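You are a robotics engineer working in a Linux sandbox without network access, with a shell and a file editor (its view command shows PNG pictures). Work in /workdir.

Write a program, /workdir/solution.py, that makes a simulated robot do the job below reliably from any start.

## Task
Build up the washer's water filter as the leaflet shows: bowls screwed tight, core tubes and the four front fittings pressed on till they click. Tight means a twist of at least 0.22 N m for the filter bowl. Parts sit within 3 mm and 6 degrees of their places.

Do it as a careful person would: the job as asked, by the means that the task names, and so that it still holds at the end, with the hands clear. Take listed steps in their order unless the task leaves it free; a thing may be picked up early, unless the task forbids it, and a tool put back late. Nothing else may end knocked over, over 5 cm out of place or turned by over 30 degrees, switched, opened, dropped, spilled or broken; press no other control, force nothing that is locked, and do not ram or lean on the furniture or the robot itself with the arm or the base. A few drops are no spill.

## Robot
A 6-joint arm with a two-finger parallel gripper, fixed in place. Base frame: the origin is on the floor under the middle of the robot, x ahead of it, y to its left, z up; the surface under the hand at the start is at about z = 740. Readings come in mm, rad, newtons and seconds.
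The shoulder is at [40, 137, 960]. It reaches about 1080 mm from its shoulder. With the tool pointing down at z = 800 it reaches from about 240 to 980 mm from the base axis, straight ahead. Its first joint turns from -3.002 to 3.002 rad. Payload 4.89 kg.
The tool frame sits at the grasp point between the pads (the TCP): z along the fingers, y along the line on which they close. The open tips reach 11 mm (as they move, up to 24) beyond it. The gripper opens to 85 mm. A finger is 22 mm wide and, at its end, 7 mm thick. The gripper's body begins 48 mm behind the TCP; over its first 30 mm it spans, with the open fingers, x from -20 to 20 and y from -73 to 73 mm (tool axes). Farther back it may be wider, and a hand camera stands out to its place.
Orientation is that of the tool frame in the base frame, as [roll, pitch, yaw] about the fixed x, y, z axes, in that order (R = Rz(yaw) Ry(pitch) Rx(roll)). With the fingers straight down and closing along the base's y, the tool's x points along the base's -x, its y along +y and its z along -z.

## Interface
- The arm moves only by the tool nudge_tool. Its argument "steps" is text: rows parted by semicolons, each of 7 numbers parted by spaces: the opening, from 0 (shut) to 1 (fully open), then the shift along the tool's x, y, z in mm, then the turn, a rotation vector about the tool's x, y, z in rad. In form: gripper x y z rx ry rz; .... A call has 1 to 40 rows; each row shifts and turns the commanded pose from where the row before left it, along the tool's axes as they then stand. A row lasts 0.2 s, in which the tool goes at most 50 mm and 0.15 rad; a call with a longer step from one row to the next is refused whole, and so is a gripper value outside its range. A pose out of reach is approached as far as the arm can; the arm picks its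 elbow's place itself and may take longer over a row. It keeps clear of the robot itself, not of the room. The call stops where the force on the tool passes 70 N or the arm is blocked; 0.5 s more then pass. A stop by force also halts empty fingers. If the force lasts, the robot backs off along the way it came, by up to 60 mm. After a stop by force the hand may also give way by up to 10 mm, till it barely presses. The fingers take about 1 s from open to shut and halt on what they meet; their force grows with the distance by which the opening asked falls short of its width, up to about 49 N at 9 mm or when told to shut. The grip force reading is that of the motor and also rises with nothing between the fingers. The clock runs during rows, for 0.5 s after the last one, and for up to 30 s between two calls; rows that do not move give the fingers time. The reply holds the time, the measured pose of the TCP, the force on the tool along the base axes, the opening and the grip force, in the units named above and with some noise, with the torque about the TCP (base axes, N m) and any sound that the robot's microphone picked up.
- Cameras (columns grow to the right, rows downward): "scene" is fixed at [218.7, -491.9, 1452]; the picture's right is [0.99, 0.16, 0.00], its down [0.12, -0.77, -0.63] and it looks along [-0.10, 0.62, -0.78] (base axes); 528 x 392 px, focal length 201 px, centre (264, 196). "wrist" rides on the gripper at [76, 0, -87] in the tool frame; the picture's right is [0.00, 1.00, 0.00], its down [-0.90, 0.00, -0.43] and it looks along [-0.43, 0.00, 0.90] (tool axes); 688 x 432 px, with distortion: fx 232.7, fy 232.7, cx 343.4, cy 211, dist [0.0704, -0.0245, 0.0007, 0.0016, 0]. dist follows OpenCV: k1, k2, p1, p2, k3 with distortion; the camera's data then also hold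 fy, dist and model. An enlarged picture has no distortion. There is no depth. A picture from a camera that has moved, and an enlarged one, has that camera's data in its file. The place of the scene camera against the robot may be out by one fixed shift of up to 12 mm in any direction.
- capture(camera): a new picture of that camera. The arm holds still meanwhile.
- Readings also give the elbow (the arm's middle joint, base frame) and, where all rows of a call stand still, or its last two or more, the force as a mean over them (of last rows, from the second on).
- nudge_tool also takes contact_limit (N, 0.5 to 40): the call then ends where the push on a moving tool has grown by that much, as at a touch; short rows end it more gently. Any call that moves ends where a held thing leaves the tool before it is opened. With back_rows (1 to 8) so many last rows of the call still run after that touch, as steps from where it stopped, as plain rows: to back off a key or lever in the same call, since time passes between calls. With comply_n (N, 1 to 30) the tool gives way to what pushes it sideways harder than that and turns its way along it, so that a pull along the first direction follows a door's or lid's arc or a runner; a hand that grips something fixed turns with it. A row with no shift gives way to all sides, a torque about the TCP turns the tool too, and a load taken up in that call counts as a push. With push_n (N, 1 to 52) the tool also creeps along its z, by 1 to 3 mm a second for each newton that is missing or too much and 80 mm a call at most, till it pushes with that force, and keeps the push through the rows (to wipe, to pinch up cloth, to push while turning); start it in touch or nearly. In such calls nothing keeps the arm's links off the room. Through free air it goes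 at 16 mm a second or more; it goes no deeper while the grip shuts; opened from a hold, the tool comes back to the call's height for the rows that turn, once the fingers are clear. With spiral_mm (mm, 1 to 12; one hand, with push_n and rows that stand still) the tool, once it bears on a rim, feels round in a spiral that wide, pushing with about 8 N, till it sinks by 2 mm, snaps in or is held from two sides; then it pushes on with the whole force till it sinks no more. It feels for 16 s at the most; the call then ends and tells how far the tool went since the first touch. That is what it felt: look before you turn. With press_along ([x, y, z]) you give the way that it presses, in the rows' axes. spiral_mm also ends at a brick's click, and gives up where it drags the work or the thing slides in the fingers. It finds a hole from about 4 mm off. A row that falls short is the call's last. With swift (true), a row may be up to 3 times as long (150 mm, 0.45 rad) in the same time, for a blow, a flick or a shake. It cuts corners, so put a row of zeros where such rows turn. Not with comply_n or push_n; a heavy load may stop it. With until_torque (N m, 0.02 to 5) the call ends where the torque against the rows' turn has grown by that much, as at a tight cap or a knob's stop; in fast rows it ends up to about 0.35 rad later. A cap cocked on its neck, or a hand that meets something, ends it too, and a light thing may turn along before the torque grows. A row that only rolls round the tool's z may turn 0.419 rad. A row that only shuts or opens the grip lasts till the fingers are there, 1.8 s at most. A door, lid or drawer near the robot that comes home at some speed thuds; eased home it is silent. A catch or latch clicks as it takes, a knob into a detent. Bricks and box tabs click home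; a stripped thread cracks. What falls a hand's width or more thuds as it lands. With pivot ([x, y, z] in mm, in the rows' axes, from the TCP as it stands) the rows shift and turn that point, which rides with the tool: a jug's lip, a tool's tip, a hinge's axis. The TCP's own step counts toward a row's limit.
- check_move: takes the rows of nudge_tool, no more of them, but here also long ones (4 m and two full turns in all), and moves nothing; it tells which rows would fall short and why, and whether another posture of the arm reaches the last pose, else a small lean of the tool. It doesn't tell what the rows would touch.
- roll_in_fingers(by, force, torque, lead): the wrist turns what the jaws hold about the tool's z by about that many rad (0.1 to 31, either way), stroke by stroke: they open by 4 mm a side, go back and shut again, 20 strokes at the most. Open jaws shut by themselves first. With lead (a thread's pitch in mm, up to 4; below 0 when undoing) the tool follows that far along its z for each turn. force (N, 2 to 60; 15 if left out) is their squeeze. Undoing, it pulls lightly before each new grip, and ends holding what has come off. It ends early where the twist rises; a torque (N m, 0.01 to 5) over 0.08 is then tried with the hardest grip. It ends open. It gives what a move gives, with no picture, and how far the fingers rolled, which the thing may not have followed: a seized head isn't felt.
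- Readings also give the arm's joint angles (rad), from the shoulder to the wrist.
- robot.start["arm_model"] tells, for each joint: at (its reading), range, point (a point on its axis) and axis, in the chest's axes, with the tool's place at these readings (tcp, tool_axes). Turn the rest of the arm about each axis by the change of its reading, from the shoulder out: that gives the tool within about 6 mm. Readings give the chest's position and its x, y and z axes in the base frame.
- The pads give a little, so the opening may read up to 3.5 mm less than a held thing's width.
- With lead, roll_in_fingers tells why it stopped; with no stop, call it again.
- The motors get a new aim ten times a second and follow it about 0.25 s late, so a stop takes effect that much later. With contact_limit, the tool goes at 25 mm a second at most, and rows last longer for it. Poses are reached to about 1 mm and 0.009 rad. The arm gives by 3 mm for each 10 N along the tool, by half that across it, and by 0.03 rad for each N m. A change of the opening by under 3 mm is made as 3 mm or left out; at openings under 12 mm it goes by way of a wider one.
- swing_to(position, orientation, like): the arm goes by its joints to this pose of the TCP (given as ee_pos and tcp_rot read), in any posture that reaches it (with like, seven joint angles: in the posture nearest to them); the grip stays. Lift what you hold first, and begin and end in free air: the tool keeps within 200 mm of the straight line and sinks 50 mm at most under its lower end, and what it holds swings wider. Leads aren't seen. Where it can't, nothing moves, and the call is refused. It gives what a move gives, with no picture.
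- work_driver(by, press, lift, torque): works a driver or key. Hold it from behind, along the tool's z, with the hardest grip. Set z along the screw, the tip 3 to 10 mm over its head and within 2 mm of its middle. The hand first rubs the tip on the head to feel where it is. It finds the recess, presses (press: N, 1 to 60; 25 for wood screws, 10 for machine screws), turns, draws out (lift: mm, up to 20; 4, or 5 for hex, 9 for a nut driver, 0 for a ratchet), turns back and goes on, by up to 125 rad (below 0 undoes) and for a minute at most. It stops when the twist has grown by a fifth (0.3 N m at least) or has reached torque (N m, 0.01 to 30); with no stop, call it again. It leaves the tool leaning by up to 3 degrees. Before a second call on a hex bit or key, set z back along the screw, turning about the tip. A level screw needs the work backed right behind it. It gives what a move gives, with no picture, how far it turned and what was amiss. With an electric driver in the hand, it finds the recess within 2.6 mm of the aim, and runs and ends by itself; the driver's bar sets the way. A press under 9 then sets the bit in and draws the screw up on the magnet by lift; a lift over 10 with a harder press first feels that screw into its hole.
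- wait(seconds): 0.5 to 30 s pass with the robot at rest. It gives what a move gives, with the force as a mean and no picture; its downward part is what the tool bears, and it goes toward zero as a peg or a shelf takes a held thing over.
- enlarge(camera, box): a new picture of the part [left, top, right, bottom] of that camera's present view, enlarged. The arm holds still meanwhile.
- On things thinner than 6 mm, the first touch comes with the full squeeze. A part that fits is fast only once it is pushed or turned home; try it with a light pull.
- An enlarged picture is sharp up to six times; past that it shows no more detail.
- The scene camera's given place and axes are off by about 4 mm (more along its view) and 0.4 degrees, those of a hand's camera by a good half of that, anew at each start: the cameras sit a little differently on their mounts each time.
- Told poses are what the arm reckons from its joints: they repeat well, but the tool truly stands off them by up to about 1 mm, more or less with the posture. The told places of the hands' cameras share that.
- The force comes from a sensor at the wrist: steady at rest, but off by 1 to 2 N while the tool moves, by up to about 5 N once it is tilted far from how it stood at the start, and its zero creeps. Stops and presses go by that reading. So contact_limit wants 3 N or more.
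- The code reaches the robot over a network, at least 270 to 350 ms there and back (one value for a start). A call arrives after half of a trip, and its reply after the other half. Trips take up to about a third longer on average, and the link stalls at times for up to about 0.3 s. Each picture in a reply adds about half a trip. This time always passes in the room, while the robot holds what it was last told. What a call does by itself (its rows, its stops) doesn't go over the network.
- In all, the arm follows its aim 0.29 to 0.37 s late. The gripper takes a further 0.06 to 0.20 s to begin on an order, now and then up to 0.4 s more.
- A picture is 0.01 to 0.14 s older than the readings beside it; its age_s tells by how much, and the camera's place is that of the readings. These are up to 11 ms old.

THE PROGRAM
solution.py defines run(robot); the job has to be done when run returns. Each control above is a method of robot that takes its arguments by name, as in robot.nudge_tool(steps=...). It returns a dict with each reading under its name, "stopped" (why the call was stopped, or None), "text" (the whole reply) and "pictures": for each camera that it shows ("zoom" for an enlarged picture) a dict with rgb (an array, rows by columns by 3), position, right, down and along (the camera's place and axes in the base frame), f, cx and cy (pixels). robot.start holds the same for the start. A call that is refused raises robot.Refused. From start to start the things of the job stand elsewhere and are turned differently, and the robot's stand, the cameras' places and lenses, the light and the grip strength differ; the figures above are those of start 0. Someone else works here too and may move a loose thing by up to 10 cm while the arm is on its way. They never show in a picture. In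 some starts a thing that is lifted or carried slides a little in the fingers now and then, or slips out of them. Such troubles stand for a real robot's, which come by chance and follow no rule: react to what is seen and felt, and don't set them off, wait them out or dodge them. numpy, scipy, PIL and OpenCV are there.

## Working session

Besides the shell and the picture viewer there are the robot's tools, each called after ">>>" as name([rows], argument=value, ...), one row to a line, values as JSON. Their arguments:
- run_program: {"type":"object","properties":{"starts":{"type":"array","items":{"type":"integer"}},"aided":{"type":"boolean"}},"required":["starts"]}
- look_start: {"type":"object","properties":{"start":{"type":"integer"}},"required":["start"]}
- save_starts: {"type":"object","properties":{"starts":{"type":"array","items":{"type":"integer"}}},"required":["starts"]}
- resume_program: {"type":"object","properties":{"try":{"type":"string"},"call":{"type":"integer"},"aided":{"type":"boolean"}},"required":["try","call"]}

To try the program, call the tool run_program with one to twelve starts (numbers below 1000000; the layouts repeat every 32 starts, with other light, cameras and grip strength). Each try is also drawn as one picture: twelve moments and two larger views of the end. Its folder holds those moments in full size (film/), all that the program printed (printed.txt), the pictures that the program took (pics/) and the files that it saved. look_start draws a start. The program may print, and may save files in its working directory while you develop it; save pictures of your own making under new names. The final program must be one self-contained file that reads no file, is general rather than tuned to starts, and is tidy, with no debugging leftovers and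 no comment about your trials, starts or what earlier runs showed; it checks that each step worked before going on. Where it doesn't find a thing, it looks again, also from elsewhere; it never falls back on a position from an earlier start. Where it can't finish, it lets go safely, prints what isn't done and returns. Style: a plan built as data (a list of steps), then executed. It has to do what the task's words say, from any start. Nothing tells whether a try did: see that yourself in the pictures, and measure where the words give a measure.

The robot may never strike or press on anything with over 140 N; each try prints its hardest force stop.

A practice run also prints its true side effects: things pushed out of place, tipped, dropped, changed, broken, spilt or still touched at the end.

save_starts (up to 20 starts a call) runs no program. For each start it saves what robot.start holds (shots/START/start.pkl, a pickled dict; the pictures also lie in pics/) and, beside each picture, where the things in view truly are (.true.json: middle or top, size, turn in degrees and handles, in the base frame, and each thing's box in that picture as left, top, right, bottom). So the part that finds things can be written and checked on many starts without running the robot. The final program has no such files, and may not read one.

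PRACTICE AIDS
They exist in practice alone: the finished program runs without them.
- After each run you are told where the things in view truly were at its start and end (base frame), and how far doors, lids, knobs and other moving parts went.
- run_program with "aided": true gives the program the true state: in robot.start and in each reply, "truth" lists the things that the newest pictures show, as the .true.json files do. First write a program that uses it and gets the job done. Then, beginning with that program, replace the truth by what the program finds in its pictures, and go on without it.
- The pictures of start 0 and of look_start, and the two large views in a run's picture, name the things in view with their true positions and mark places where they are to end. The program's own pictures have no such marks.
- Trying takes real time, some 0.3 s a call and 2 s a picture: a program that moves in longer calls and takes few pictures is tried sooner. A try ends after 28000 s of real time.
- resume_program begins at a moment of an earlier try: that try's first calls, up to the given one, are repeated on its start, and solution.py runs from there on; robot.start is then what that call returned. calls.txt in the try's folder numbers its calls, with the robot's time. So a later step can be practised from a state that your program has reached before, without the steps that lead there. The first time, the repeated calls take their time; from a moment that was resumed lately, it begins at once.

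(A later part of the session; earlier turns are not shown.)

```bash
cd /workdir && wc -l src/* dev/*.py && cat src/a_geometry.py src/b_vision.py
```

```text
   193 src/a_geometry.py
   296 src/b_vision.py
   121 src/c_finding.py
   129 src/d_arm.py
   126 src/e_scene.py
   421 src/f_job.py
    31 src/g_plan.py
    53 dev/base.py
    49 dev/base2.py
    63 dev/base3.py
    63 dev/data.py
    29 dev/h_close.py
    76 dev/h_log.py
    28 dev/h_survey.py
     9 dev/mont.py
    35 dev/resume.py
    16 dev/seg.py
  1317 dev/sol.py
    18 dev/stats.py
    78 dev/vis.py
  3151 total
"""Builds up the washer's water filter, part by part, as its leaflet shows.

Lengths are in mm, angles in rad and forces in N; places are in the base frame.
"""
import re
from dataclasses import dataclass, field

import cv2
import numpy as np
from scipy.ndimage import maximum_filter
from scipy.spatial.transform import Rotation

UP = np.array([0.0, 0.0, 1.0])
TABLE, TRAY, RAIL, PLATE = 740.0, 745.0, 753.0, 770.0


# ------------------------------------------------------------------ the things

@dataclass(frozen=True)
class Kind:
    """A sort of part: a body of revolution, measured up from its foot."""
    name: str
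    body: tuple             # stacked cylinders: (from, to, radius)
    marks: tuple            # further circles on its upper face: (height, radius)
    patch: tuple            # where its colour shows from above: (height, radius)
    colour: str
    grip: tuple             # the stretch that the pads cover: (from, to)
    width: float            # what lies between the pads there
    beside: float = 0.0     # how far off its axis it is taken
    play: float = 0.15      # how far off centre it may sit, in the fingers or on its place

    @property
    def height(self):
        return max(self.body[-1][1], *(height for height, _ in self.marks))

    @property
    def radius(self):
        return max(radius for _, _, radius in self.body)


def cartridge(name, colour):
    return Kind(name, ((0, 69.5, 17),), ((67.8, 8), (70, 9.8)), (69.5, 14), colour, (40, 70), 34)


def hose_tail(name, colour):
    return Kind(name, ((0, 17.5, 11.5), (19, 41, 6.7)), ((44.3, 5.6), (44.3, 3.9)), (5, 8),
                colour, (3.5, 17.5), 23)


RING = Kind('seal ring', ((1, 3, 28),), ((2, 21.8),), (3, 25.2), 'red', (-1, 4), 8.5,
            beside=24, play=1)
TUBE = Kind('core tube', ((0, 77, 7.5),), ((79, 5.5),), (77, 3), 'white', (43, 77), 15)
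SEDIMENT = cartridge('sediment cartridge', 'white')
CARBON = cartridge('carbon cartridge', 'black')
RESIN = cartridge('resin cartridge', 'orange')
CAP = Kind('cartridge cap', ((0, 12, 16.5),), ((13.7, 15.6),), (12, 10), 'green', (2, 12), 33)
BOWL = Kind('filter bowl', ((0, 19, 28), (19, 91.5, 25.5)), ((94.5, 24), (97, 21.9)), (9, 25),
            'blue', (68, 92), 50.6)
GAUGE = Kind('pressure gauge', ((0, 18, 9.5), (18, 30.5, 20.4)), ((32, 19.5), (32, 1.5)),
             (30.5, 14), 'white', (16, 31), 41)
WHEEL = Kind('shut-off wheel', ((0, 17, 9.5), (17, 27, 18.2)), ((29, 6),), (27, 12), 'yellow',
             (14, 28), 37)
INLET = hose_tail('inlet hose tail', 'blue')
OUTLET = hose_tail('outlet hose tail', 'red')

# The head, in its own frame: x runs from the white ring to the orange one.
PLATE_HALF, PLATE_EDGE = np.array([134.6, 67.1]), 768.3
NECKS = [(-85.0, 28.0), (0.0, 28.0), (85.0, 28.0)]
NECK_TOP, NECK_RADIUS = 786.0, 22.0
PAINT_RADII = (30.4, 35.0)
PINS = [(-100.0, -43.0), (-33.8, -43.0), (33.8, -43.0), (100.0, -43.0)]
PIN_TOP, NUT_TOP = 785.0, 773.5


def unit(vector):
    return vector / np.linalg.norm(vector, axis=-1, keepdims=True)


def turn(vector):
    return Rotation.from_rotvec(vector).as_matrix()


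def heading(angle):
    return np.array([np.cos(angle), np.sin(angle), 0.0])


def circle(count):
    angles = np.arange(count) * 2 * np.pi / count
    return np.stack([np.cos(angles), np.sin(angles), 0 * angles], axis=1)


def on_head(pose, points):
    """Base-frame places of points given along the head's x and y and in true heights."""
    x, y, yaw = pose[:3]
    return np.asarray(points, float) @ turn(yaw * UP).T + [x, y, 0]


@dataclass(eq=False)
class Part:
    kind: Kind
    foot: np.ndarray
    axes: np.ndarray = field(default_factory=lambda: np.eye(3))

    @property
    def cylinders(self):
        return [(self.foot, self.axes, *cylinder) for cylinder in self.kind.body]

    @property
    def lean(self):
        return np.arccos(min(self.axes[2, 2], 1))

    def surroundings(self, margin):
        rim = (self.kind.radius + margin) * circle(8)
        local = np.concatenate([rim - margin * UP, rim + self.kind.height * UP])
        return self.foot + local @ self.axes.T

    def moved(self, place, axes):
        return Part(self.kind, place + axes @ self.foot, axes @ self.axes)

    def relative_to(self, place, axes):
        return self.moved(-place @ axes, axes.T)

    def overlaps(self, other):
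        apart = np.linalg.norm(self.foot[:2] - other.foot[:2])
        return apart < 0.7 * (self.kind.radius + other.kind.radius)


def hidden_by_cylinders(eye, points, cylinders, slack=0.4):
    """Which of the points have one of the cylinders between them and the eye."""
    hidden = np.zeros(len(points), bool)
    for foot, axes, low, high, radius in cylinders:
        start, ray = (points - foot) @ axes, (eye - points) @ axes
        rise = np.where(abs(ray[:, 2]) < 1e-6, 1e-6, ray[:, 2])
        first, last = np.sort([(low + slack - start[:, 2]) / rise,
                               (high - slack - start[:, 2]) / rise], axis=0).clip(0, 1)
        nearest = -(start[:, :2] * ray[:, :2]).sum(1) / ((ray[:, :2] ** 2).sum(1) + 1e-9)
        passing = start[:, :2] + nearest.clip(first, last)[:, None] * ray[:, :2]
        hidden |= (last > first) & (np.linalg.norm(passing, axis=1) < radius - slack)
    return hidden


# -------------------------------------------------------------------- the hand

SHOULDER = np.array([60.0, 0.0, 960.0])
ARM_LENGTH, ARM_OFFSET, WRIST_LINK, HAND_LENGTH = 805.0, 133.5, 100.0, 242.0
ROLL_LIMIT = 2.92
FULL_OPENING = 85.0


def fingertip(opening):
    """How far the fingertips reach beyond the TCP."""
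    return 0.94 * np.sqrt(57.15 ** 2 - (opening / 2 - 5) ** 2) - 29.5


def hand_boxes(opening):
    """Boxes (low corner, high corner; tool frame) round fingers, body and camera."""
    tip, gap = fingertip(opening), opening / 2
    finger = [((-11, gap, tip - 14), (11, gap + 8, tip)),
              ((-13, gap, tip - 38), (13, gap + 15, tip - 14)),
              ((-20, max(gap - 12, 0), -48), (20, gap + 33, tip - 38))]
    other = [((x0, -y1, z0), (x1, -y0, z1)) for (x0, y0, z0), (x1, y1, z1) in finger]
    body = [((-20, -73, -78), (20, 73, -48)), ((-45, -65, -260), (45, 65, -78)),
            ((45, -60, -115), (100, 60, -68))]
    return np.array(finger + other + body, float)


def tool_axes(yaw, tilt=0.0):
    """Fingers down, the camera on the side opposite to yaw, the tips swung towards yaw."""
    return turn(yaw * UP) @ np.diag([-1.0, 1.0, -1.0]) @ turn([0, -tilt, 0])


def wrapped(angle):
    return (angle + np.pi) % (2 * np.pi) - np.pi


def arm_posture(tcp, tool):
    """For a pose of the hand: the first joint's angle, the last one's, and the reach to spare."""
    wrist = tcp - HAND_LENGTH * tool[:, 2] - SHOULDER
    swing = np.arctan2(wrist[1], wrist[0]) - np.arcsin(min(ARM_OFFSET / np.hypot(*wrist[:2]), 1))
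    sideways = heading(swing + np.pi / 2)
    link = unit(np.cross(tool[:, 2], sideways))
    stretch = np.linalg.norm(wrist - WRIST_LINK * link - ARM_OFFSET * sideways)
    return swing, np.arctan2(link @ tool[:, 1], -link @ tool[:, 0]), ARM_LENGTH - stretch


def within_reach(tcp, tool):
    _, roll, spare = arm_posture(tcp, tool)
    return spare > 0 and abs(roll) < ROLL_LIMIT and np.hypot(*tcp[:2]) > 330


def bearing(place):
    """The yaw at which the last joint stands in the middle of its range over this place."""
    return arm_posture(np.array([*place[:2], TABLE]), tool_axes(0))[0]


# ---------------------------------------------------------------------- seeing

WHITE = 220.0


class Camera:
    """The wrist camera: its place on the hand, as told and as corrected, and its white."""

    def __init__(self, start):
        picture = start['pictures']['wrist']
        self.f, self.centre = picture['f'], np.array([picture['cx'], picture['cy']])
        self.size = np.array(picture['rgb'].shape[1::-1])
        self.offset = (np.array(picture['position']) - start['ee_pos']) @ self.told(picture)
        self.mount = measured_axes(start).T @ self.told(picture)
        self.correction = np.zeros(6)
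        self.gain = np.ones(3, np.float32)

    @staticmethod
    def told(picture):
        return np.array([picture['right'], picture['down'], picture['along']]).T

    def box(self, tcp, tool, points):
        """The part of the camera's view that holds these points."""
        local = (points - tcp) @ tool @ self.mount - self.offset
        pixels = self.centre + self.f * local[:, :2] / local[:, 2:].clip(20)
        low, high = pixels.min(0).clip(0, self.size), pixels.max(0).clip(0, self.size)
        size = self.size * np.clip(((high - low) / self.size).max(), 0.2, 1)
        corner = ((low + high - size) / 2).clip(0, self.size - size)
        return [int(round(edge)) for edge in (*corner, *(corner + size))]


def measured_axes(reading):
    return Rotation.from_euler('xyz', reading['tcp_rot']).as_matrix()


class View:
    """An enlarged wrist picture with the pose and the opening of the hand that took it."""

    def __init__(self, camera, picture, reading):
        self.camera = camera
        self.image = cv2.GaussianBlur(picture['rgb'].astype(np.float32), (0, 0), 1.0)
        self.size = np.array(self.image.shape[1::-1])
        self.f, self.centre = picture['f'], np.array([picture['cx'], picture['cy']]) - 0.5
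        self.told = camera.told(picture)
        self.tcp, self.tool = np.array(reading['ee_pos']), self.told @ camera.mount.T
        self.opening = reading['opening']

    def pose(self, correction=None):
        correction = self.camera.correction if correction is None else correction
        return (self.tcp + self.told @ (self.camera.offset + correction[:3]),
                self.told @ turn(correction[3:]))

    @property
    def eye(self):
        return self.pose()[0]

    def project(self, points, correction=None):
        eye, axes = self.pose(correction)
        local = (points - eye) @ axes
        return self.centre + self.f * local[..., :2] / local[..., 2:].clip(1)

    def scale(self, points):
        """Pixels per mm at these points."""
        eye, axes = self.pose()
        return self.f / ((points - eye) @ axes[:, 2]).clip(1)

    def sample(self, pixels):
        grid = pixels.reshape(len(pixels), -1, 2).astype(np.float32)
        colours = cv2.remap(self.image, grid, None, cv2.INTER_LINEAR,
                            borderMode=cv2.BORDER_REPLICATE)
        return colours.reshape(*pixels.shape[:-1], 3) * self.camera.gain

    def sees(self, points, cylinders=()):
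        """Which of the points lie in the picture with neither hand nor cylinder before them."""
        pixels = self.project(points)
        seen = ((pixels > 2) & (pixels < self.size - 3)).all(1)
        start, ray = (self.eye - self.tcp) @ self.tool, (points[seen] - self.eye) @ self.tool
        ray[abs(ray) < 1e-6] = 1e-6
        hidden = hidden_by_cylinders(self.eye, points[seen], cylinders)
        for low, high in hand_boxes(self.opening)[:7]:
            first, last = (low - start) / ray, (high - start) / ray
            hidden |= np.minimum(first, last).max(1) < np.maximum(first, last).min(1).clip(None, 1)
        seen[seen] = ~hidden
        return seen

    def from_above(self, grid, height):
        """The picture laid onto a level grid of places, and where it shows that grid."""
        points = np.dstack([grid, np.full(grid.shape[:2], height)])
        coarse = points[::4, ::4]
        seen = self.sees(coarse.reshape(-1, 3)).reshape(coarse.shape[:2])
        seen = seen.repeat(4, 0).repeat(4, 1)[:len(points), :points.shape[1]]
        return self.sample(self.project(points)), seen


def level_grid(centre, half, step):
    offsets = np.arange(-half, half + step / 2, step)
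    return np.dstack(np.meshgrid(centre[0] + offsets, centre[1] + offsets))


def blueness(colours):
    return colours[..., 2] - colours[..., 0]


def match_edges(view, points, tangents, window, signed):
    """Looks up to window mm across each model edge for the picture's edge.

    Gives the pixels found, the normals there, how far off each lay in mm, and a weight.
    A signed edge has blue on its left, seen from above."""
    pixels, scale = view.project(points), view.scale(points)
    along = unit(view.project(points + 0.1 * tangents) - pixels + 1e-9)
    normals = np.stack([along[:, 1], -along[:, 0]], axis=1)
    reach = max(window * np.median(scale), 1.5)
    steps = np.arange(-np.ceil(2 * reach) - 3, np.ceil(2 * reach) + 4) / 2
    profile = view.sample(pixels[:, None] + steps[None, :, None] * normals[:, None])
    change, steps = profile[:, 4:] - profile[:, :-4], steps[2:-2]
    strength = blueness(change) if signed else np.linalg.norm(change, axis=2)
    before, middle, after = strength[:, :-2], strength[:, 1:-1], strength[:, 2:]
    merit = middle * (middle >= before) * (middle > after) / (1 + (steps[1:-1] / reach) ** 2)
    best = np.arange(len(points)), merit.argmax(1)
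    bend = np.minimum(before[best] - 2 * middle[best] + after[best], -1e-6)
    shift = steps[1:-1][best[1]] + (0.25 * (before[best] - after[best]) / bend).clip(-0.5, 0.5)
    weight = merit[best].clip(0) ** 2 / (merit[best] ** 2 + 6.0 ** 2)
    return pixels + shift[:, None] * normals, normals, shift / scale, weight


def align(views, model, guess, spread, windows):
    """Fits a model's parameters so that its edges lie on the pictures' edges.

    spread says how far each parameter may be off. Gives the parameters and, for each
    view, the share of the visible edges that the picture bears out."""
    guess, spread = np.array(guess, float), np.array(spread, float)
    values = guess.copy()
    for window in windows:
        matches = []
        for view in views:
            local, tangents = model.edges(values, view)
            if len(local) >= 8:
                points = model.place(values, local)
                tangents = model.place(values, local + tangents) - points
                found, normals, _, weight = match_edges(view, points, tangents, window,
                                                        model.signed)
                matches.append((view, local, found, normals / view.scale(points)[:, None], weight))
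        if not matches:
            break

        def misfit(trial):
            return np.concatenate([((model.project(trial, view, local) - found) * normals).sum(1)
                                   for view, local, found, normals, _ in matches])

        weights = np.concatenate([match[-1] for match in matches])
        errors = misfit(values)
        slopes = np.stack([(misfit(values + 1e-3 * step) - errors) / 1e-3
                           for step in np.diag(spread)], axis=1)
        move = np.zeros(len(values))
        for tolerance in np.array([1, 0.5, 0.3, 0.2, 0.2]) * window:
            trust = weights / (1 + ((errors + slopes @ move) / tolerance) ** 2) / window ** 2
            move = -np.linalg.solve(slopes.T @ (trust[:, None] * slopes) + np.eye(len(move)),
                                    slopes.T @ (trust * errors) + (values - guess) / spread)
        values = values + move * spread
        model.adopt(values)
    return values, np.array([support(view, model, values) for view in views])


def support(view, model, values):
    """The share of a model's visible edges that the picture shows; nan if few are in view."""
    local, tangents = model.edges(values, view)
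    if len(local) < 20:
        return np.nan
    points = model.place(values, local)
    tangents = model.place(values, local + tangents) - points
    _, _, off, weight = match_edges(view, points, tangents, 1.5, model.signed)
    return np.mean(weight / (1 + (off / np.maximum(0.6, 1 / view.scale(points))) ** 4))


class Model:
    """Edges in a frame of their own, which the parameters place in the room."""
    signed = False

    def __init__(self, others=()):
        self.others = list(others)

    def project(self, values, view, local):
        return view.project(self.place(values, local))

    def adopt(self, values):
        pass


class HeadModel(Model):
    """The head's painted rings and the plate's far edges; parameters x, y, yaw."""
    signed = True

    def place(self, values, local):
        return on_head(values, local)

    def edges(self, values, view):
        spokes = circle(72)
        lines = [((x, y, PLATE) + radius * spokes, way * np.cross(UP, spokes))
                 for x, y in NECKS for radius, way in zip(PAINT_RADII, (1, -1))]
        eye = (view.eye - [*values[:2], 0]) @ turn(values[2] * UP)
        for outward in circle(4):
            along = np.cross(UP, outward)
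            distance, length = abs(outward[:2]) @ PLATE_HALF, abs(along[:2]) @ PLATE_HALF
            if eye @ outward < distance - 10:
                steps = np.arange(5 - length, length - 4, 5)[:, None]
                lines.append((distance * outward + PLATE_EDGE * UP + steps * along,
                              np.tile(along, (len(steps), 1))))
        local, tangents = (np.concatenate(column) for column in zip(*lines))
        hiding = [(*cylinder[:4], cylinder[4] + 2)
                  for cylinder in head_cylinders(values) + self.others]
        seen = view.sees(on_head(values, local), hiding)
        return local[seen], tangents[seen]


class MountModel(HeadModel):
    """The head's pose, followed by the six corrections of the camera's mount."""

    def __init__(self, camera):
        super().__init__()
        self.camera = camera

    def project(self, values, view, local):
        return view.project(self.place(values, local), values[3:])

    def adopt(self, values):
        self.camera.correction = values[3:]


def head_cylinders(pose):
    necks = [(on_head(pose, (x, y, 0)), np.eye(3), PLATE, NECK_TOP, NECK_RADIUS) for x, y in NECKS]
    return necks + [(on_head(pose, (x, y, 0)), np.eye(3), PLATE, PIN_TOP, 6) for x, y in PINS]


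def spot_head(view, step=3.0):
    """Searches a view for the blue plate with its three rings; gives its pose and a score."""
    ahead = view.eye + 150 * view.pose()[1][:, 2]
    grid = level_grid(ahead, 540, step)
    colours, seen = view.from_above(grid, PLATE)
    blue = (blueness(colours) / (colours.sum(2) + 30) * 25 - 2).clip(-1, 1) * seen
    near = level_grid((0, 0), 168, step)
    best = (-1.0, None)
    for yaw in np.radians(np.arange(0, 360, 4)):
        local = near @ turn(yaw * UP)[:2, :2]
        outside = (abs(local) - PLATE_HALF).max(2)
        off_neck = np.min([np.linalg.norm(local - neck, axis=2) for neck in NECKS], axis=0)
        plate = (outside < 0) & (off_neck > PAINT_RADII[1])
        rest = ((outside > 0) & (outside < 15)) | (abs(off_neck - 27) < 8)
        template = (plate / plate.sum() - rest / rest.sum()) / 2
        scores = cv2.filter2D(blue.astype(np.float32), -1, template, borderType=cv2.BORDER_CONSTANT)
        cell = np.unravel_index(scores.argmax(), scores.shape)
        if scores[cell] > best[0]:
            best = (scores[cell], np.array([*grid[cell], yaw]))
    return best[1], best[0]


class PartModel(Model):
    """A part's rims and outline; parameters: its shift along and lean about a frame's axes."""

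    def __init__(self, part, others=(), frame=np.eye(3), pivot=0.0):
        super().__init__(others)
        self.part, self.frame, self.pivot = part, frame, pivot

    def placed(self, values):
        axes = turn(self.frame[:, :2] @ values[3:5]) @ self.part.axes
        swing = self.pivot * (self.part.axes[:, 2] - axes[:, 2])
        return Part(self.part.kind, self.part.foot + self.frame @ values[:3] + swing, axes)

    def place(self, values, local):
        part = self.placed(values)
        return part.foot + local @ part.axes.T

    def edges(self, values, view):
        part = self.placed(values)
        eye = (view.eye - part.foot) @ part.axes
        lines = []
        for low, high, radius in part.kind.body:
            lines += [rim_line(low, radius), rim_line(high, radius)]
            heights = np.arange(low + 1.5, high - 1, 2.5)[:, None]
            apart = np.arccos(min(radius / np.hypot(*eye[:2]), 1))
            if np.hypot(*eye[:2]) > 0.15 * eye[2] + radius:
                lines += [(radius * heading(angle) + heights * UP, 0 * heights + UP)
                          for angle in np.arctan2(eye[1], eye[0]) + np.array([apart, -apart])]
        local, tangents = (np.concatenate(column) for column in zip(*lines))
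        facing = ~hidden_by_cylinders(view.eye, self.place(values, local), part.cylinders)
        lines = [(local[facing], tangents[facing])]
        lines += [rim_line(*mark) for mark in part.kind.marks if eye[2] > part.kind.height]
        local, tangents = (np.concatenate(column) for column in zip(*lines))
        seen = view.sees(self.place(values, local), self.others)
        return local[seen], tangents[seen]


def rim_line(height, radius):
    spokes = circle(int(2.5 * radius) + 8)
    return height * UP + radius * spokes, np.cross(UP, spokes)
```

```bash
cd /workdir && cat src/c_finding.py src/d_arm.py
```

```text
# --------------------------------------------------------------- finding parts

HUES = {'red': (3, 12, 0.3, 0.5), 'orange': (36, 9, 0.28, 0.44), 'yellow': (57, 8, 0.25, 0.4),
        'green': (140, 25, 0.06, 0.15), 'blue': (215, 20, 0.15, 0.35),
        'wood': (36, 14, 0.06, 0.12)}
GRID_STEP = 2.5
LEAST_MERIT = 0.08
RIGID = (1e-4, 1e-4)


def ramp(values, none, full):
    return ((values - none) / (full - none)).clip(0, 1)


def likeness(colours, name):
    """How well white-balanced pixels answer to a colour's name, from 0 to 1."""
    colours = (colours / WHITE).astype(np.float32)
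    hue, saturation, value = cv2.split(cv2.cvtColor(colours, cv2.COLOR_RGB2HSV))
    if name == 'white':
        return (ramp(-blueness(colours) / (value + 0.01), 0.09, 0.02) * ramp(saturation, 0.2, 0.12)
                * ramp(value, 0.4, 0.6))
    if name == 'black':
        return ramp(value, 0.7, 0.55) * ramp(saturation, 0.35, 0.2)
    middle, width, pale, full = HUES[name]
    off = abs((hue - middle + 180) % 360 - 180)
    return ramp(off, width + 5, width) * ramp(saturation, pale, full)


def colour_match(views, part, others=()):
    """How much of what the views show of a part's coloured face has its colour."""
    height, radius = part.kind.patch
    points = part.foot + (height * UP + radius * circle(24)) @ part.axes.T
    pixels = np.concatenate([view.sample(view.project(points))[view.sees(points, others)]
                             for view in views])
    return likeness(pixels[None], part.kind.colour).mean() if len(pixels) else 0.0


def levels(kind):
    """The heights at which a loose part may stand."""
    return (TABLE, TRAY, PLATE) + ((RAIL,) if kind is RING else ())


def coloured_spots(views, kind, grid):
    """Parts, with scores, wherever the views agree on a face of this kind's colour and size."""
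    height, radius = kind.patch
    outline = max(size for low, high, size in kind.body if low <= height <= high)
    distance = np.linalg.norm(level_grid((0, 0), 40, GRID_STEP), axis=2)
    inside, outside = abs(distance - radius) < 2.5, abs(distance - outline - 6) < 3
    template = inside / inside.sum() - outside / outside.sum()
    spots = []
    for level in levels(kind):
        total, count = 0, 0.5
        for view in views:
            colours, seen = view.from_above(grid, level + height)
            total, count = total + likeness(colours, kind.colour) * seen, count + seen
        scores = cv2.filter2D(total / count, -1, template) * (count > 2)
        peaks = map(tuple, np.argwhere((scores == maximum_filter(scores, 11)) & (scores > 0.15)))
        spots += [(Part(kind, np.array([*grid[peak], level])), scores[peak]) for peak in peaks]
    return sorted(spots, key=lambda spot: -spot[1])


def fit_part(views, part, others, spread, windows, **frame):
    """Refines a part's pose; gives the part and how well the views bear it out."""
    model = PartModel(part, others, **frame)
    values, shares = align(views, model, np.zeros(5), spread, windows)
    shares = shares[~np.isnan(shares)]
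    return model.placed(values), (shares.mean() if len(shares) else np.nan)


def find_parts(views, wanted, grid, head, mounted):
    """The likeliest standing parts in the views, as many of each kind as are wanted."""
    hiding = head_cylinders(head) + [cylinder for part in mounted for cylinder in part.cylinders]
    candidates = []
    for kind in dict.fromkeys(wanted):
        spots = [spot for spot in coloured_spots(views, kind, grid)
                 if can_stand(spot[0], head) and not any(map(spot[0].overlaps, mounted))]
        for spot, contrast in spots[:16 + 4 * wanted.count(kind)]:
            ends = np.array([spot.foot + UP, spot.foot + kind.height * UP])
            near = sorted((view for view in views if view.sees(ends, hiding).any()),
                          key=lambda view: np.linalg.norm(view.eye - spot.foot))[:5]
            if len(near) >= 2:
                part, share = fit_part(near, spot, hiding, (5, 5, 2, *RIGID), (5, 3, 2, 1.5, 1))
                merit = share ** 2 * np.sqrt(contrast * colour_match(near, part, hiding))
                candidates.append((merit * len(near) / (len(near) + 1), part))
    found = []
    for merit, part in sorted((pair for pair in candidates if pair[0] > LEAST_MERIT),
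                              key=lambda pair: -pair[0]):
        missing = wanted.count(part.kind) - sum(other.kind is part.kind for other in found)
        if missing and not any(map(part.overlaps, found)):
            found.append(part)
    return found


def can_stand(part, head):
    """Whether something lies under a part's foot: the plate at its height, else the table."""
    local = (part.foot - [*head[:2], 0]) @ turn(head[2] * UP)
    return (abs(local[:2]) < PLATE_HALF).all() == (part.foot[2] == PLATE)


def bare_places(views, grid):
    """Places on the table with nothing but plain wood for a hand's width around."""
    busy, count = False, 0
    for view in views:
        colours, seen = view.from_above(grid, TABLE)
        steps = cv2.morphologyEx(colours, cv2.MORPH_GRADIENT, np.ones((3, 3))).max(2)
        inner = cv2.erode(seen.astype(np.uint8), np.ones((15, 15))) > 0
        busy = busy | inner & ((steps > 40) | (likeness(colours, 'wood') < 0.2))
        count = count + inner
    room = cv2.distanceTransform((~busy & (count > 0)).astype(np.uint8), cv2.DIST_L2, 3)
    return grid[room * GRID_STEP > 55]


def rail_under(view, ring):
    """Points on the rail that a ring lies on: it runs the way of the edges inside the ring."""
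    grid = level_grid(ring.foot, 18, 0.5)
    down_y, along_x = np.gradient(view.from_above(grid, ring.foot[2])[0].mean(2))
    inside = np.linalg.norm(grid - ring.foot[:2], axis=2) < 16
    across = np.angle(((along_x + 1j * down_y)[inside] ** 2).sum()) / 2
    return ring.foot + np.mgrid[-4:5:8, -36:37:4, :1].reshape(3, -1).T @ turn(across * UP).T


# ---------------------------------------------------------------------- moving

class Trouble(Exception):
    """Something did not go as it should."""


class Arm:
    """Moves the hand to poses in the base frame and keeps track of the commanded one."""

    def __init__(self, robot):
        self.robot, self.reading = robot, robot.start
        self.camera = Camera(robot.start)
        self.opening = min(robot.start['opening'], FULL_OPENING)
        self.aim, self.axes = self.tcp, self.tool
        self.held = None    # the part in the fingers, in the tool's frame
        self.heard = ''

    @property
    def tcp(self):
        return np.array(self.reading['ee_pos'], float)

    @property
    def tool(self):
        return measured_axes(self.reading)

    @property
    def force(self):
        return np.array(self.reading['ft_force'], float)

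    def in_hand(self):
        return self.held.moved(self.tcp, self.tool)

    def nudge(self, poses, opening=None, **options):
        """One call with a row for each pose; tells whether it ran to its end."""
        self.opening = self.opening if opening is None else min(opening, FULL_OPENING)
        chain = [(self.aim, self.axes), *poses]
        rows = [(self.opening / FULL_OPENING, *((end - start) @ before),
                 *Rotation.from_matrix(before.T @ after).as_rotvec())
                for (start, before), (end, after) in zip(chain, poses)]
        self.reading = self.robot.nudge_tool(
            steps='; '.join(' '.join(f'{value:.5f}' for value in row) for row in rows), **options)
        self.aim, self.axes = poses[-1]
        text, stopped = self.reading['text'], self.reading['stopped']
        row = re.search(r'stopped in row (\d+)', text)
        if row and "row's line" in text:
            (start, _), (end, self.axes) = chain[int(row[1]) - 1:int(row[1]) + 1]
            along = unit(end - start + 1e-9)
            self.aim = start + along * ((self.tcp - start) @ along)
        elif stopped:
            self.aim, self.axes = self.tcp, self.tool
        self.listen()
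        return not stopped

    def listen(self):
        self.heard += ' '.join(re.findall(r'heard: (.*)', self.reading['text']))
        if self.held and (not self.grips(self.held) or 'left the tool' in self.reading['text']):
            raise Trouble(f'the {self.held.kind.name} slipped from the fingers')

    def grips(self, part):
        return self.reading['opening'] > part.kind.width - 6

    def move(self, *waypoints, step=40.0, opening=None, **options):
        """Goes straight from one (place, axes) to the next; tells whether nothing stopped it."""
        poses, (start, before) = [], (self.aim, self.axes)
        for end, after in waypoints:
            first, last = self.attitude(start, before), self.attitude(end, after)
            count = int(np.ceil(max(np.linalg.norm(end - start) / step,
                                    np.linalg.norm(last - first) / 0.13, 1e-6)))
            for share in np.arange(1, count) / count:
                yaw, *lean = first + share * (last - first)
                poses.append((start + share * (end - start), tool_axes(yaw) @ turn(lean)))
            poses.append((end, after))
            start, before = end, after
        return all(self.nudge(poses[row:row + 40], opening, **options)
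                   for row in range(0, len(poses), 40))

    @staticmethod
    def attitude(place, axes):
        """The hand's yaw, counted within the last joint's range, and its lean from there."""
        middle = bearing(place)
        yaw = middle + wrapped(np.arctan2(-axes[0, 1], axes[1, 1]) - middle)
        return np.array([yaw, *Rotation.from_matrix(tool_axes(yaw).T @ axes).as_rotvec()])

    def shift(self, offset, **options):
        return self.move((self.aim + offset, self.axes), **options)

    def go(self, *waypoints, opening=None):
        """Moves through free air and comes to rest, taking up any drift of the commanded pose."""
        place, axes = goal = waypoints[-1]
        if not self.move(*waypoints, goal, goal, opening=opening):
            raise Trouble(f"the arm was stopped: {self.reading['stopped']}")
        twist = Rotation.from_matrix(axes @ self.tool.T).magnitude()
        if np.linalg.norm(place - self.tcp) > 1.8 or twist > 0.012:
            self.aim, self.axes = self.tcp, self.tool
            self.move(goal, goal, goal)

    def grip(self, opening):
        self.nudge([(self.aim, self.axes)], opening)

    def clasp(self, part):
        """Shuts the fingers on a part; opens them again if they hold something else."""
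        before = self.opening
        self.grip(0)
        if -3.5 < self.reading['opening'] - part.kind.width < 2:
            self.held = part.relative_to(self.tcp, self.tool)
            self.held.foot[1] = -part.kind.beside
            if part.kind.beside:
                self.held.foot[0] = 0
        else:
            self.grip(before)
        return self.held is not None

    def rest(self, rows=2, **options):
        return self.nudge([(self.aim, self.axes)] * rows, **options)

    def roll(self, **options):
        self.reading = self.robot.roll_in_fingers(**options)
        self.aim, self.axes = self.tcp, self.tool
        self.opening = min(self.reading['opening'], FULL_OPENING)
        self.listen()

    def look(self, points=None):
        """An enlarged picture of these points, or else of the view ahead of the fingers."""
        box = ([int(edge) for edge in np.tile(self.camera.size, 2) * (0.11, 0, 0.89, 0.78)]
               if points is None else self.camera.box(self.tcp, self.tool, points))
        reply = self.robot.enlarge(camera='wrist', box=box)
        return View(self.camera, reply['pictures']['zoom'], self.reading)
```

```bash
cd /workdir && cat src/e_scene.py src/g_plan.py dev/h_log.py dev/build.sh
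```

```text
# ----------------------------------------------------------- what stands where

@dataclass(frozen=True)
class Step:
    """One part to go onto the head."""
    kind: Kind
    spot: tuple             # its place, along the head's x and y
    entry: float            # the height of its foot as it meets what it goes onto
    home: float             # the height of its foot in the end
    fastening: str          # 'lay', 'slip', 'click' or 'screw'

    def __str__(self):
        return f'{self.kind.name} at {self.spot[0]:+.0f} mm along the head'


class Scene:
    """What is known of the head, the parts on it and the parts that stand about."""

    def __init__(self):
        self.head = None
        self.mounted = []   # the steps whose parts are on the head
        self.loose = []     # the parts that stand about
        self.fixtures = []  # points on rails, and on whatever else the fingertips met
        self.bare = np.zeros((0, 2))

    def in_place(self, step, height=None):
        return Part(step.kind, on_head(self.head, (*step.spot, height or step.home)))

    def parts(self, besides=None):
        return [part for part in self.loose if part is not besides] + [
            self.in_place(step) for step in self.mounted if step is not besides]

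    def cylinders(self, besides=None):
        return head_cylinders(self.head) + [
            cylinder for part in self.parts(besides) for cylinder in part.cylinders]

    def obstacles(self, besides=None):
        """Points on everything that the hand has to keep off."""
        plate = np.mgrid[-1:1:28j, -1:1:15j, 1:2].reshape(3, -1).T * [*PLATE_HALF, PLATE]
        points = [on_head(self.head, plate), *self.fixtures]
        for foot, axes, low, high, radius in self.cylinders(besides):
            points += [foot + (height * UP + radius * circle(20)) @ axes.T
                       for height in np.arange(high + 3, low, -9)]
            points.append(foot + (high * UP + radius / 2 * circle(8)) @ axes.T)
        return np.concatenate(points)

    def tallest(self, start, end):
        """The height of the tallest thing near the way from start to end."""
        if self.head is None:
            return TABLE + 200
        points, way = self.obstacles(), (end - start)[:2]
        offsets = points[:, :2] - start[:2]
        along = (offsets @ way / (way @ way + 1e-9)).clip(0, 1)
        near = np.linalg.norm(offsets - along[:, None] * way, axis=1) < 230
        return points[near, 2].max(initial=PLATE)

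    def free_place(self, near):
        """The nearest bare place on the table that is easily reached and has room around it."""
        places = self.bare[abs(np.linalg.norm(self.bare - SHOULDER[:2], axis=1) - 640) < 160]
        for part in self.loose:
            places = places[np.linalg.norm(places - part.foot[:2], axis=1) > 110]
        if not len(places):
            raise Trouble('no free place on the table')
        return np.array([*places[np.linalg.norm(places - near[:2], axis=1).argmin()], TABLE])


def clearance(points, tcp, tool, opening):
    """How far the hand stays from the nearest of these points, up to 15 mm."""
    local = (points[np.linalg.norm(points - tcp, axis=1) < 200] - tcp) @ tool
    boxes = hand_boxes(opening)[:, :, None]
    outside = np.maximum(boxes[:, 0] - local, local - boxes[:, 1]).clip(0)
    return np.linalg.norm(outside, axis=2).min(initial=15)


def grasp_point(part, tool):
    """Where the TCP goes to take a standing part with the hand turned like this."""
    low, high = part.kind.grip
    half, lean = (high - low) / 2, np.arccos(min(-tool[2, 2], 1))
    dip = max(half * np.cos(lean) + 11 * np.sin(lean) - half, 0)
    return (part.foot + (low + half + dip) * UP + part.kind.beside * tool[:, 1]
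            - (fingertip(part.kind.width) - half) * tool[:, 2])


def open_width(kind):
    return kind.width + (10 if kind is RING else 18)


def headroom(kind):
    """How far the hand rises from a grip until its fingertips are well over the part."""
    return kind.height - kind.grip[0] + 10


def choose_grasp(part, points):
    """The hand's axes for taking a part: upright if that reaches, and clear of the points."""
    options = []
    for tilt in (0, 0.3, -0.3, -0.5, -0.7, -0.85, -1):
        for amiss in np.radians(np.arange(-180, 180, 6)):
            tool = tool_axes(bearing(part.foot) + amiss, tilt)
            tcp = grasp_point(part, tool)
            if within_reach(tcp, tool) and within_reach(tcp + 60 * UP, tool):
                room = clearance(points, tcp, tool, open_width(part.kind))
                options.append((room - 2 * abs(amiss) - 5 * abs(tilt), room, tool))
        roomy = [option for option in options if option[1] > 4]
        if roomy and tilt <= 0:
            return max(roomy, key=lambda option: option[0])[2]
    options = [option for option in options if option[1] > 0]
    if not options:
        raise Trouble(f'no way to take the {part.kind.name}')
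    return max(options, key=lambda option: option[1])[2]


def way_up(place, axes, height):
    """Waypoints from a pose up to a height: straight up, then inwards where the reach ends."""
    waypoints, top = [], place
    while top[2] < height and within_reach(top + 5 * UP, axes):
        top = top + 5 * UP
    if top[2] > place[2]:
        waypoints.append((top, axes))
    if top[2] < height:
        top, inwards = np.array([*top[:2], height]), unit((SHOULDER - top) * [1, 1, 0])
        while arm_posture(top, axes)[2] < 0:
            top = top + 5 * inwards
        waypoints.append((top, axes))
    return waypoints


# -------------------------------------------------------------------- the plan

TUBE_TOP = 849.0
PLAN = [
    *(Step(RING, neck, NECK_TOP, PLATE, 'lay') for neck in NECKS),
    *(Step(TUBE, neck, 782, PLATE, 'click') for neck in NECKS),
    *(Step(kind, neck, TUBE_TOP, PLATE, 'slip')
      for kind, neck in zip((SEDIMENT, CARBON, RESIN), NECKS)),
    *(Step(CAP, neck, TUBE_TOP, 840, 'slip') for neck in NECKS),
    *(Step(BOWL, neck, 854, 774, 'screw') for neck in NECKS),
    Step(GAUGE, PINS[1], PIN_TOP, NUT_TOP, 'click'),
    Step(WHEEL, PINS[2], PIN_TOP, NUT_TOP, 'click'),
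    Step(INLET, PINS[0], PIN_TOP, NUT_TOP, 'click'),
    Step(OUTLET, PINS[3], PIN_TOP, NUT_TOP, 'click'),
]


def run(robot):
    job, left = Job(robot, PLAN), list(PLAN)
    try:
        job.find_head()
        job.survey()
        while left and job.carry_out(left[0]):
            left.pop(0)
        job.make_safe()
        job.stand_off()
    except (Trouble, robot.Refused) as trouble:
        print(f'stopped: {trouble}')
    print('not done: ' + '; '.join(map(str, left)) if left else 'the filter is built up')


# ---- development logging
import pickle, traceback
_L=open('log.txt','w'); _N=[0]; _T=[[]]; _V=[]
def _log(*a): _L.write(' '.join(map(str,a))+'\n'); _L.flush()
np.set_printoptions(precision=2,suppress=True,linewidth=200)
class _R:
    def __init__(s,r): s.r=r; s.start=r.start; s.Refused=r.Refused; s.t=0
    def __getattr__(s,k):
        def f(**kw):
            import sys
            who=[]; fr=sys._getframe(1)
            while fr and len(who)<3:
                if fr.f_code.co_name not in('nudge','move','go','shift','<genexpr>','look','<listcomp>') : who.append(fr.f_code.co_name)
                fr=fr.f_back
            r=getattr(s.r,k)(**kw); _N[0]+=1
            if r.get('truth'): _T[0]=r['truth']
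            if k=='enlarge': _log(f'#{_N[0]} look',who[0]); return r
            s.t=r['t']
            ex=[l for l in r['text'].split('\n') if l.split(':')[0] not in ('t','ee_pos','tcp_rot','ft_force','wrist_torque','opening','grasp_force','joint angles','elbow','chest position','chest axes',"joints allow a turn about the tool's z of") and not l.startswith('mean')]
            ex=' | '.join(ex).replace("the force on the tool changed by as much as was asked; the commanded pose now lies on the row's line, as far along as the tool got",'TOUCH')
            _log(f"#{_N[0]} {r['t']:.0f}s",'<'.join(who),r['ee_pos'],'F',r['ft_force'],'o',r['opening'],ex[:330])
            return r
        return f
def _true(kind,foot):
    c=[t for t in _T[0] if t['name']==kind.name]
    if not c: return ''
    t=min(c,key=lambda t:np.linalg.norm(np.array([*t['centre'][:2],t['foot_top_z'][0]])-foot))
    return f"true-est {np.array([*t['centre'][:2],t['foot_top_z'][0]])-foot} tilt {t['tilt']}"
_fit=fit_part
def fit_part(views,part,others,spread,windows,**k):
    import sys
    p,sh=_fit(views,part,others,spread,windows,**k); who=sys._getframe(1).f_code.co_name
    if who in('refit_held','inspect'): who='~'+who
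    if who!='find_parts' and not(who=='check_neighbours' and not sh<.4): _log('     fit',who,part.kind.name,p.foot,'moved',p.foot-part.foot,f'lean {np.degrees(p.lean):.1f} share {sh:.2f} col {colour_match(views,p):.2f}',_true(part.kind,p.foot) if sh>.4 else '')
    return p,sh
_align=align
def align(views,model,guess,spread,windows):
    v,sh=_align(views,model,guess,spread,windows)
    if isinstance(model,HeadModel): _log('     head',v[:2],f'{np.degrees(v[2]):.2f}',v[3:],sh)
    return v,sh
_find=find_parts
def find_parts(views,wanted,*a):
    F=_find(views,wanted,*a); _log('     found',len(F),'of',len(wanted),[(p.kind.name[:8],*p.foot.round().tolist()) for p in F]); return F
_look=Arm.look
def look(s,points=None):
    v=_look(s,points); _V.append((_N[0],v.tcp,v.opening,s.camera.correction,s.camera.gain)); return v
Arm.look=look
_co=Job.carry_out
def carry_out(s,step):
    _log('=====',step,'call',_N[0]); ok=_co(s,step); _log('     done',ok,_true(step.kind,s.scene.in_place(step).foot))
    pickle.dump((s.scene.head,_V),open('views.pkl','wb')); return ok
Job.carry_out=carry_out
_print=print
def print(*a): _print(f'#{_N[0]}',*[x if 'Trace' in x else x[:130] for x in a]); _log('!!!',*a)
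_run=run
def run(robot):
    try: _run(_R(robot))
    except Exception: print(traceback.format_exc()[-900:])
_S={}; _J=[None]
def _snap():
    j=_J[0]
    if j is None or j.scene.head is None: return
    p=lambda q:(q.kind.name,q.foot.tolist(),q.axes.tolist())
    _S[_N[0]]=dict(cam={k:np.array(v).tolist() for k,v in vars(j.arm.camera).items()},head=j.scene.head.tolist(),mounted=[PLAN.index(s) for s in j.scene.mounted],loose=[p(q) for q in j.scene.loose],held=j.arm.held and p(j.arm.held),bare=j.scene.bare[::40].tolist(),opening=j.arm.opening,extra={'fixtures':list(j.scene.fixtures)})
_ji=Job.__init__
def _jinit(s,*a): _ji(s,*a); _J[0]=s
Job.__init__=_jinit
_ga=_R.__getattr__
def _ga2(s,k):
    _snap(); return _ga(s,k)
_R.__getattr__=_ga2
_run2=run
def run(robot):
    _run2(robot); pickle.dump(_S,open('states.pkl','wb'))
#!/bin/bash
# build.sh [extra files]: sol.py = sources; solution.py = sources + extras
cd /workdir; cat src/*.py > dev/sol.py; cat src/*.py "$@" > solution.py
```

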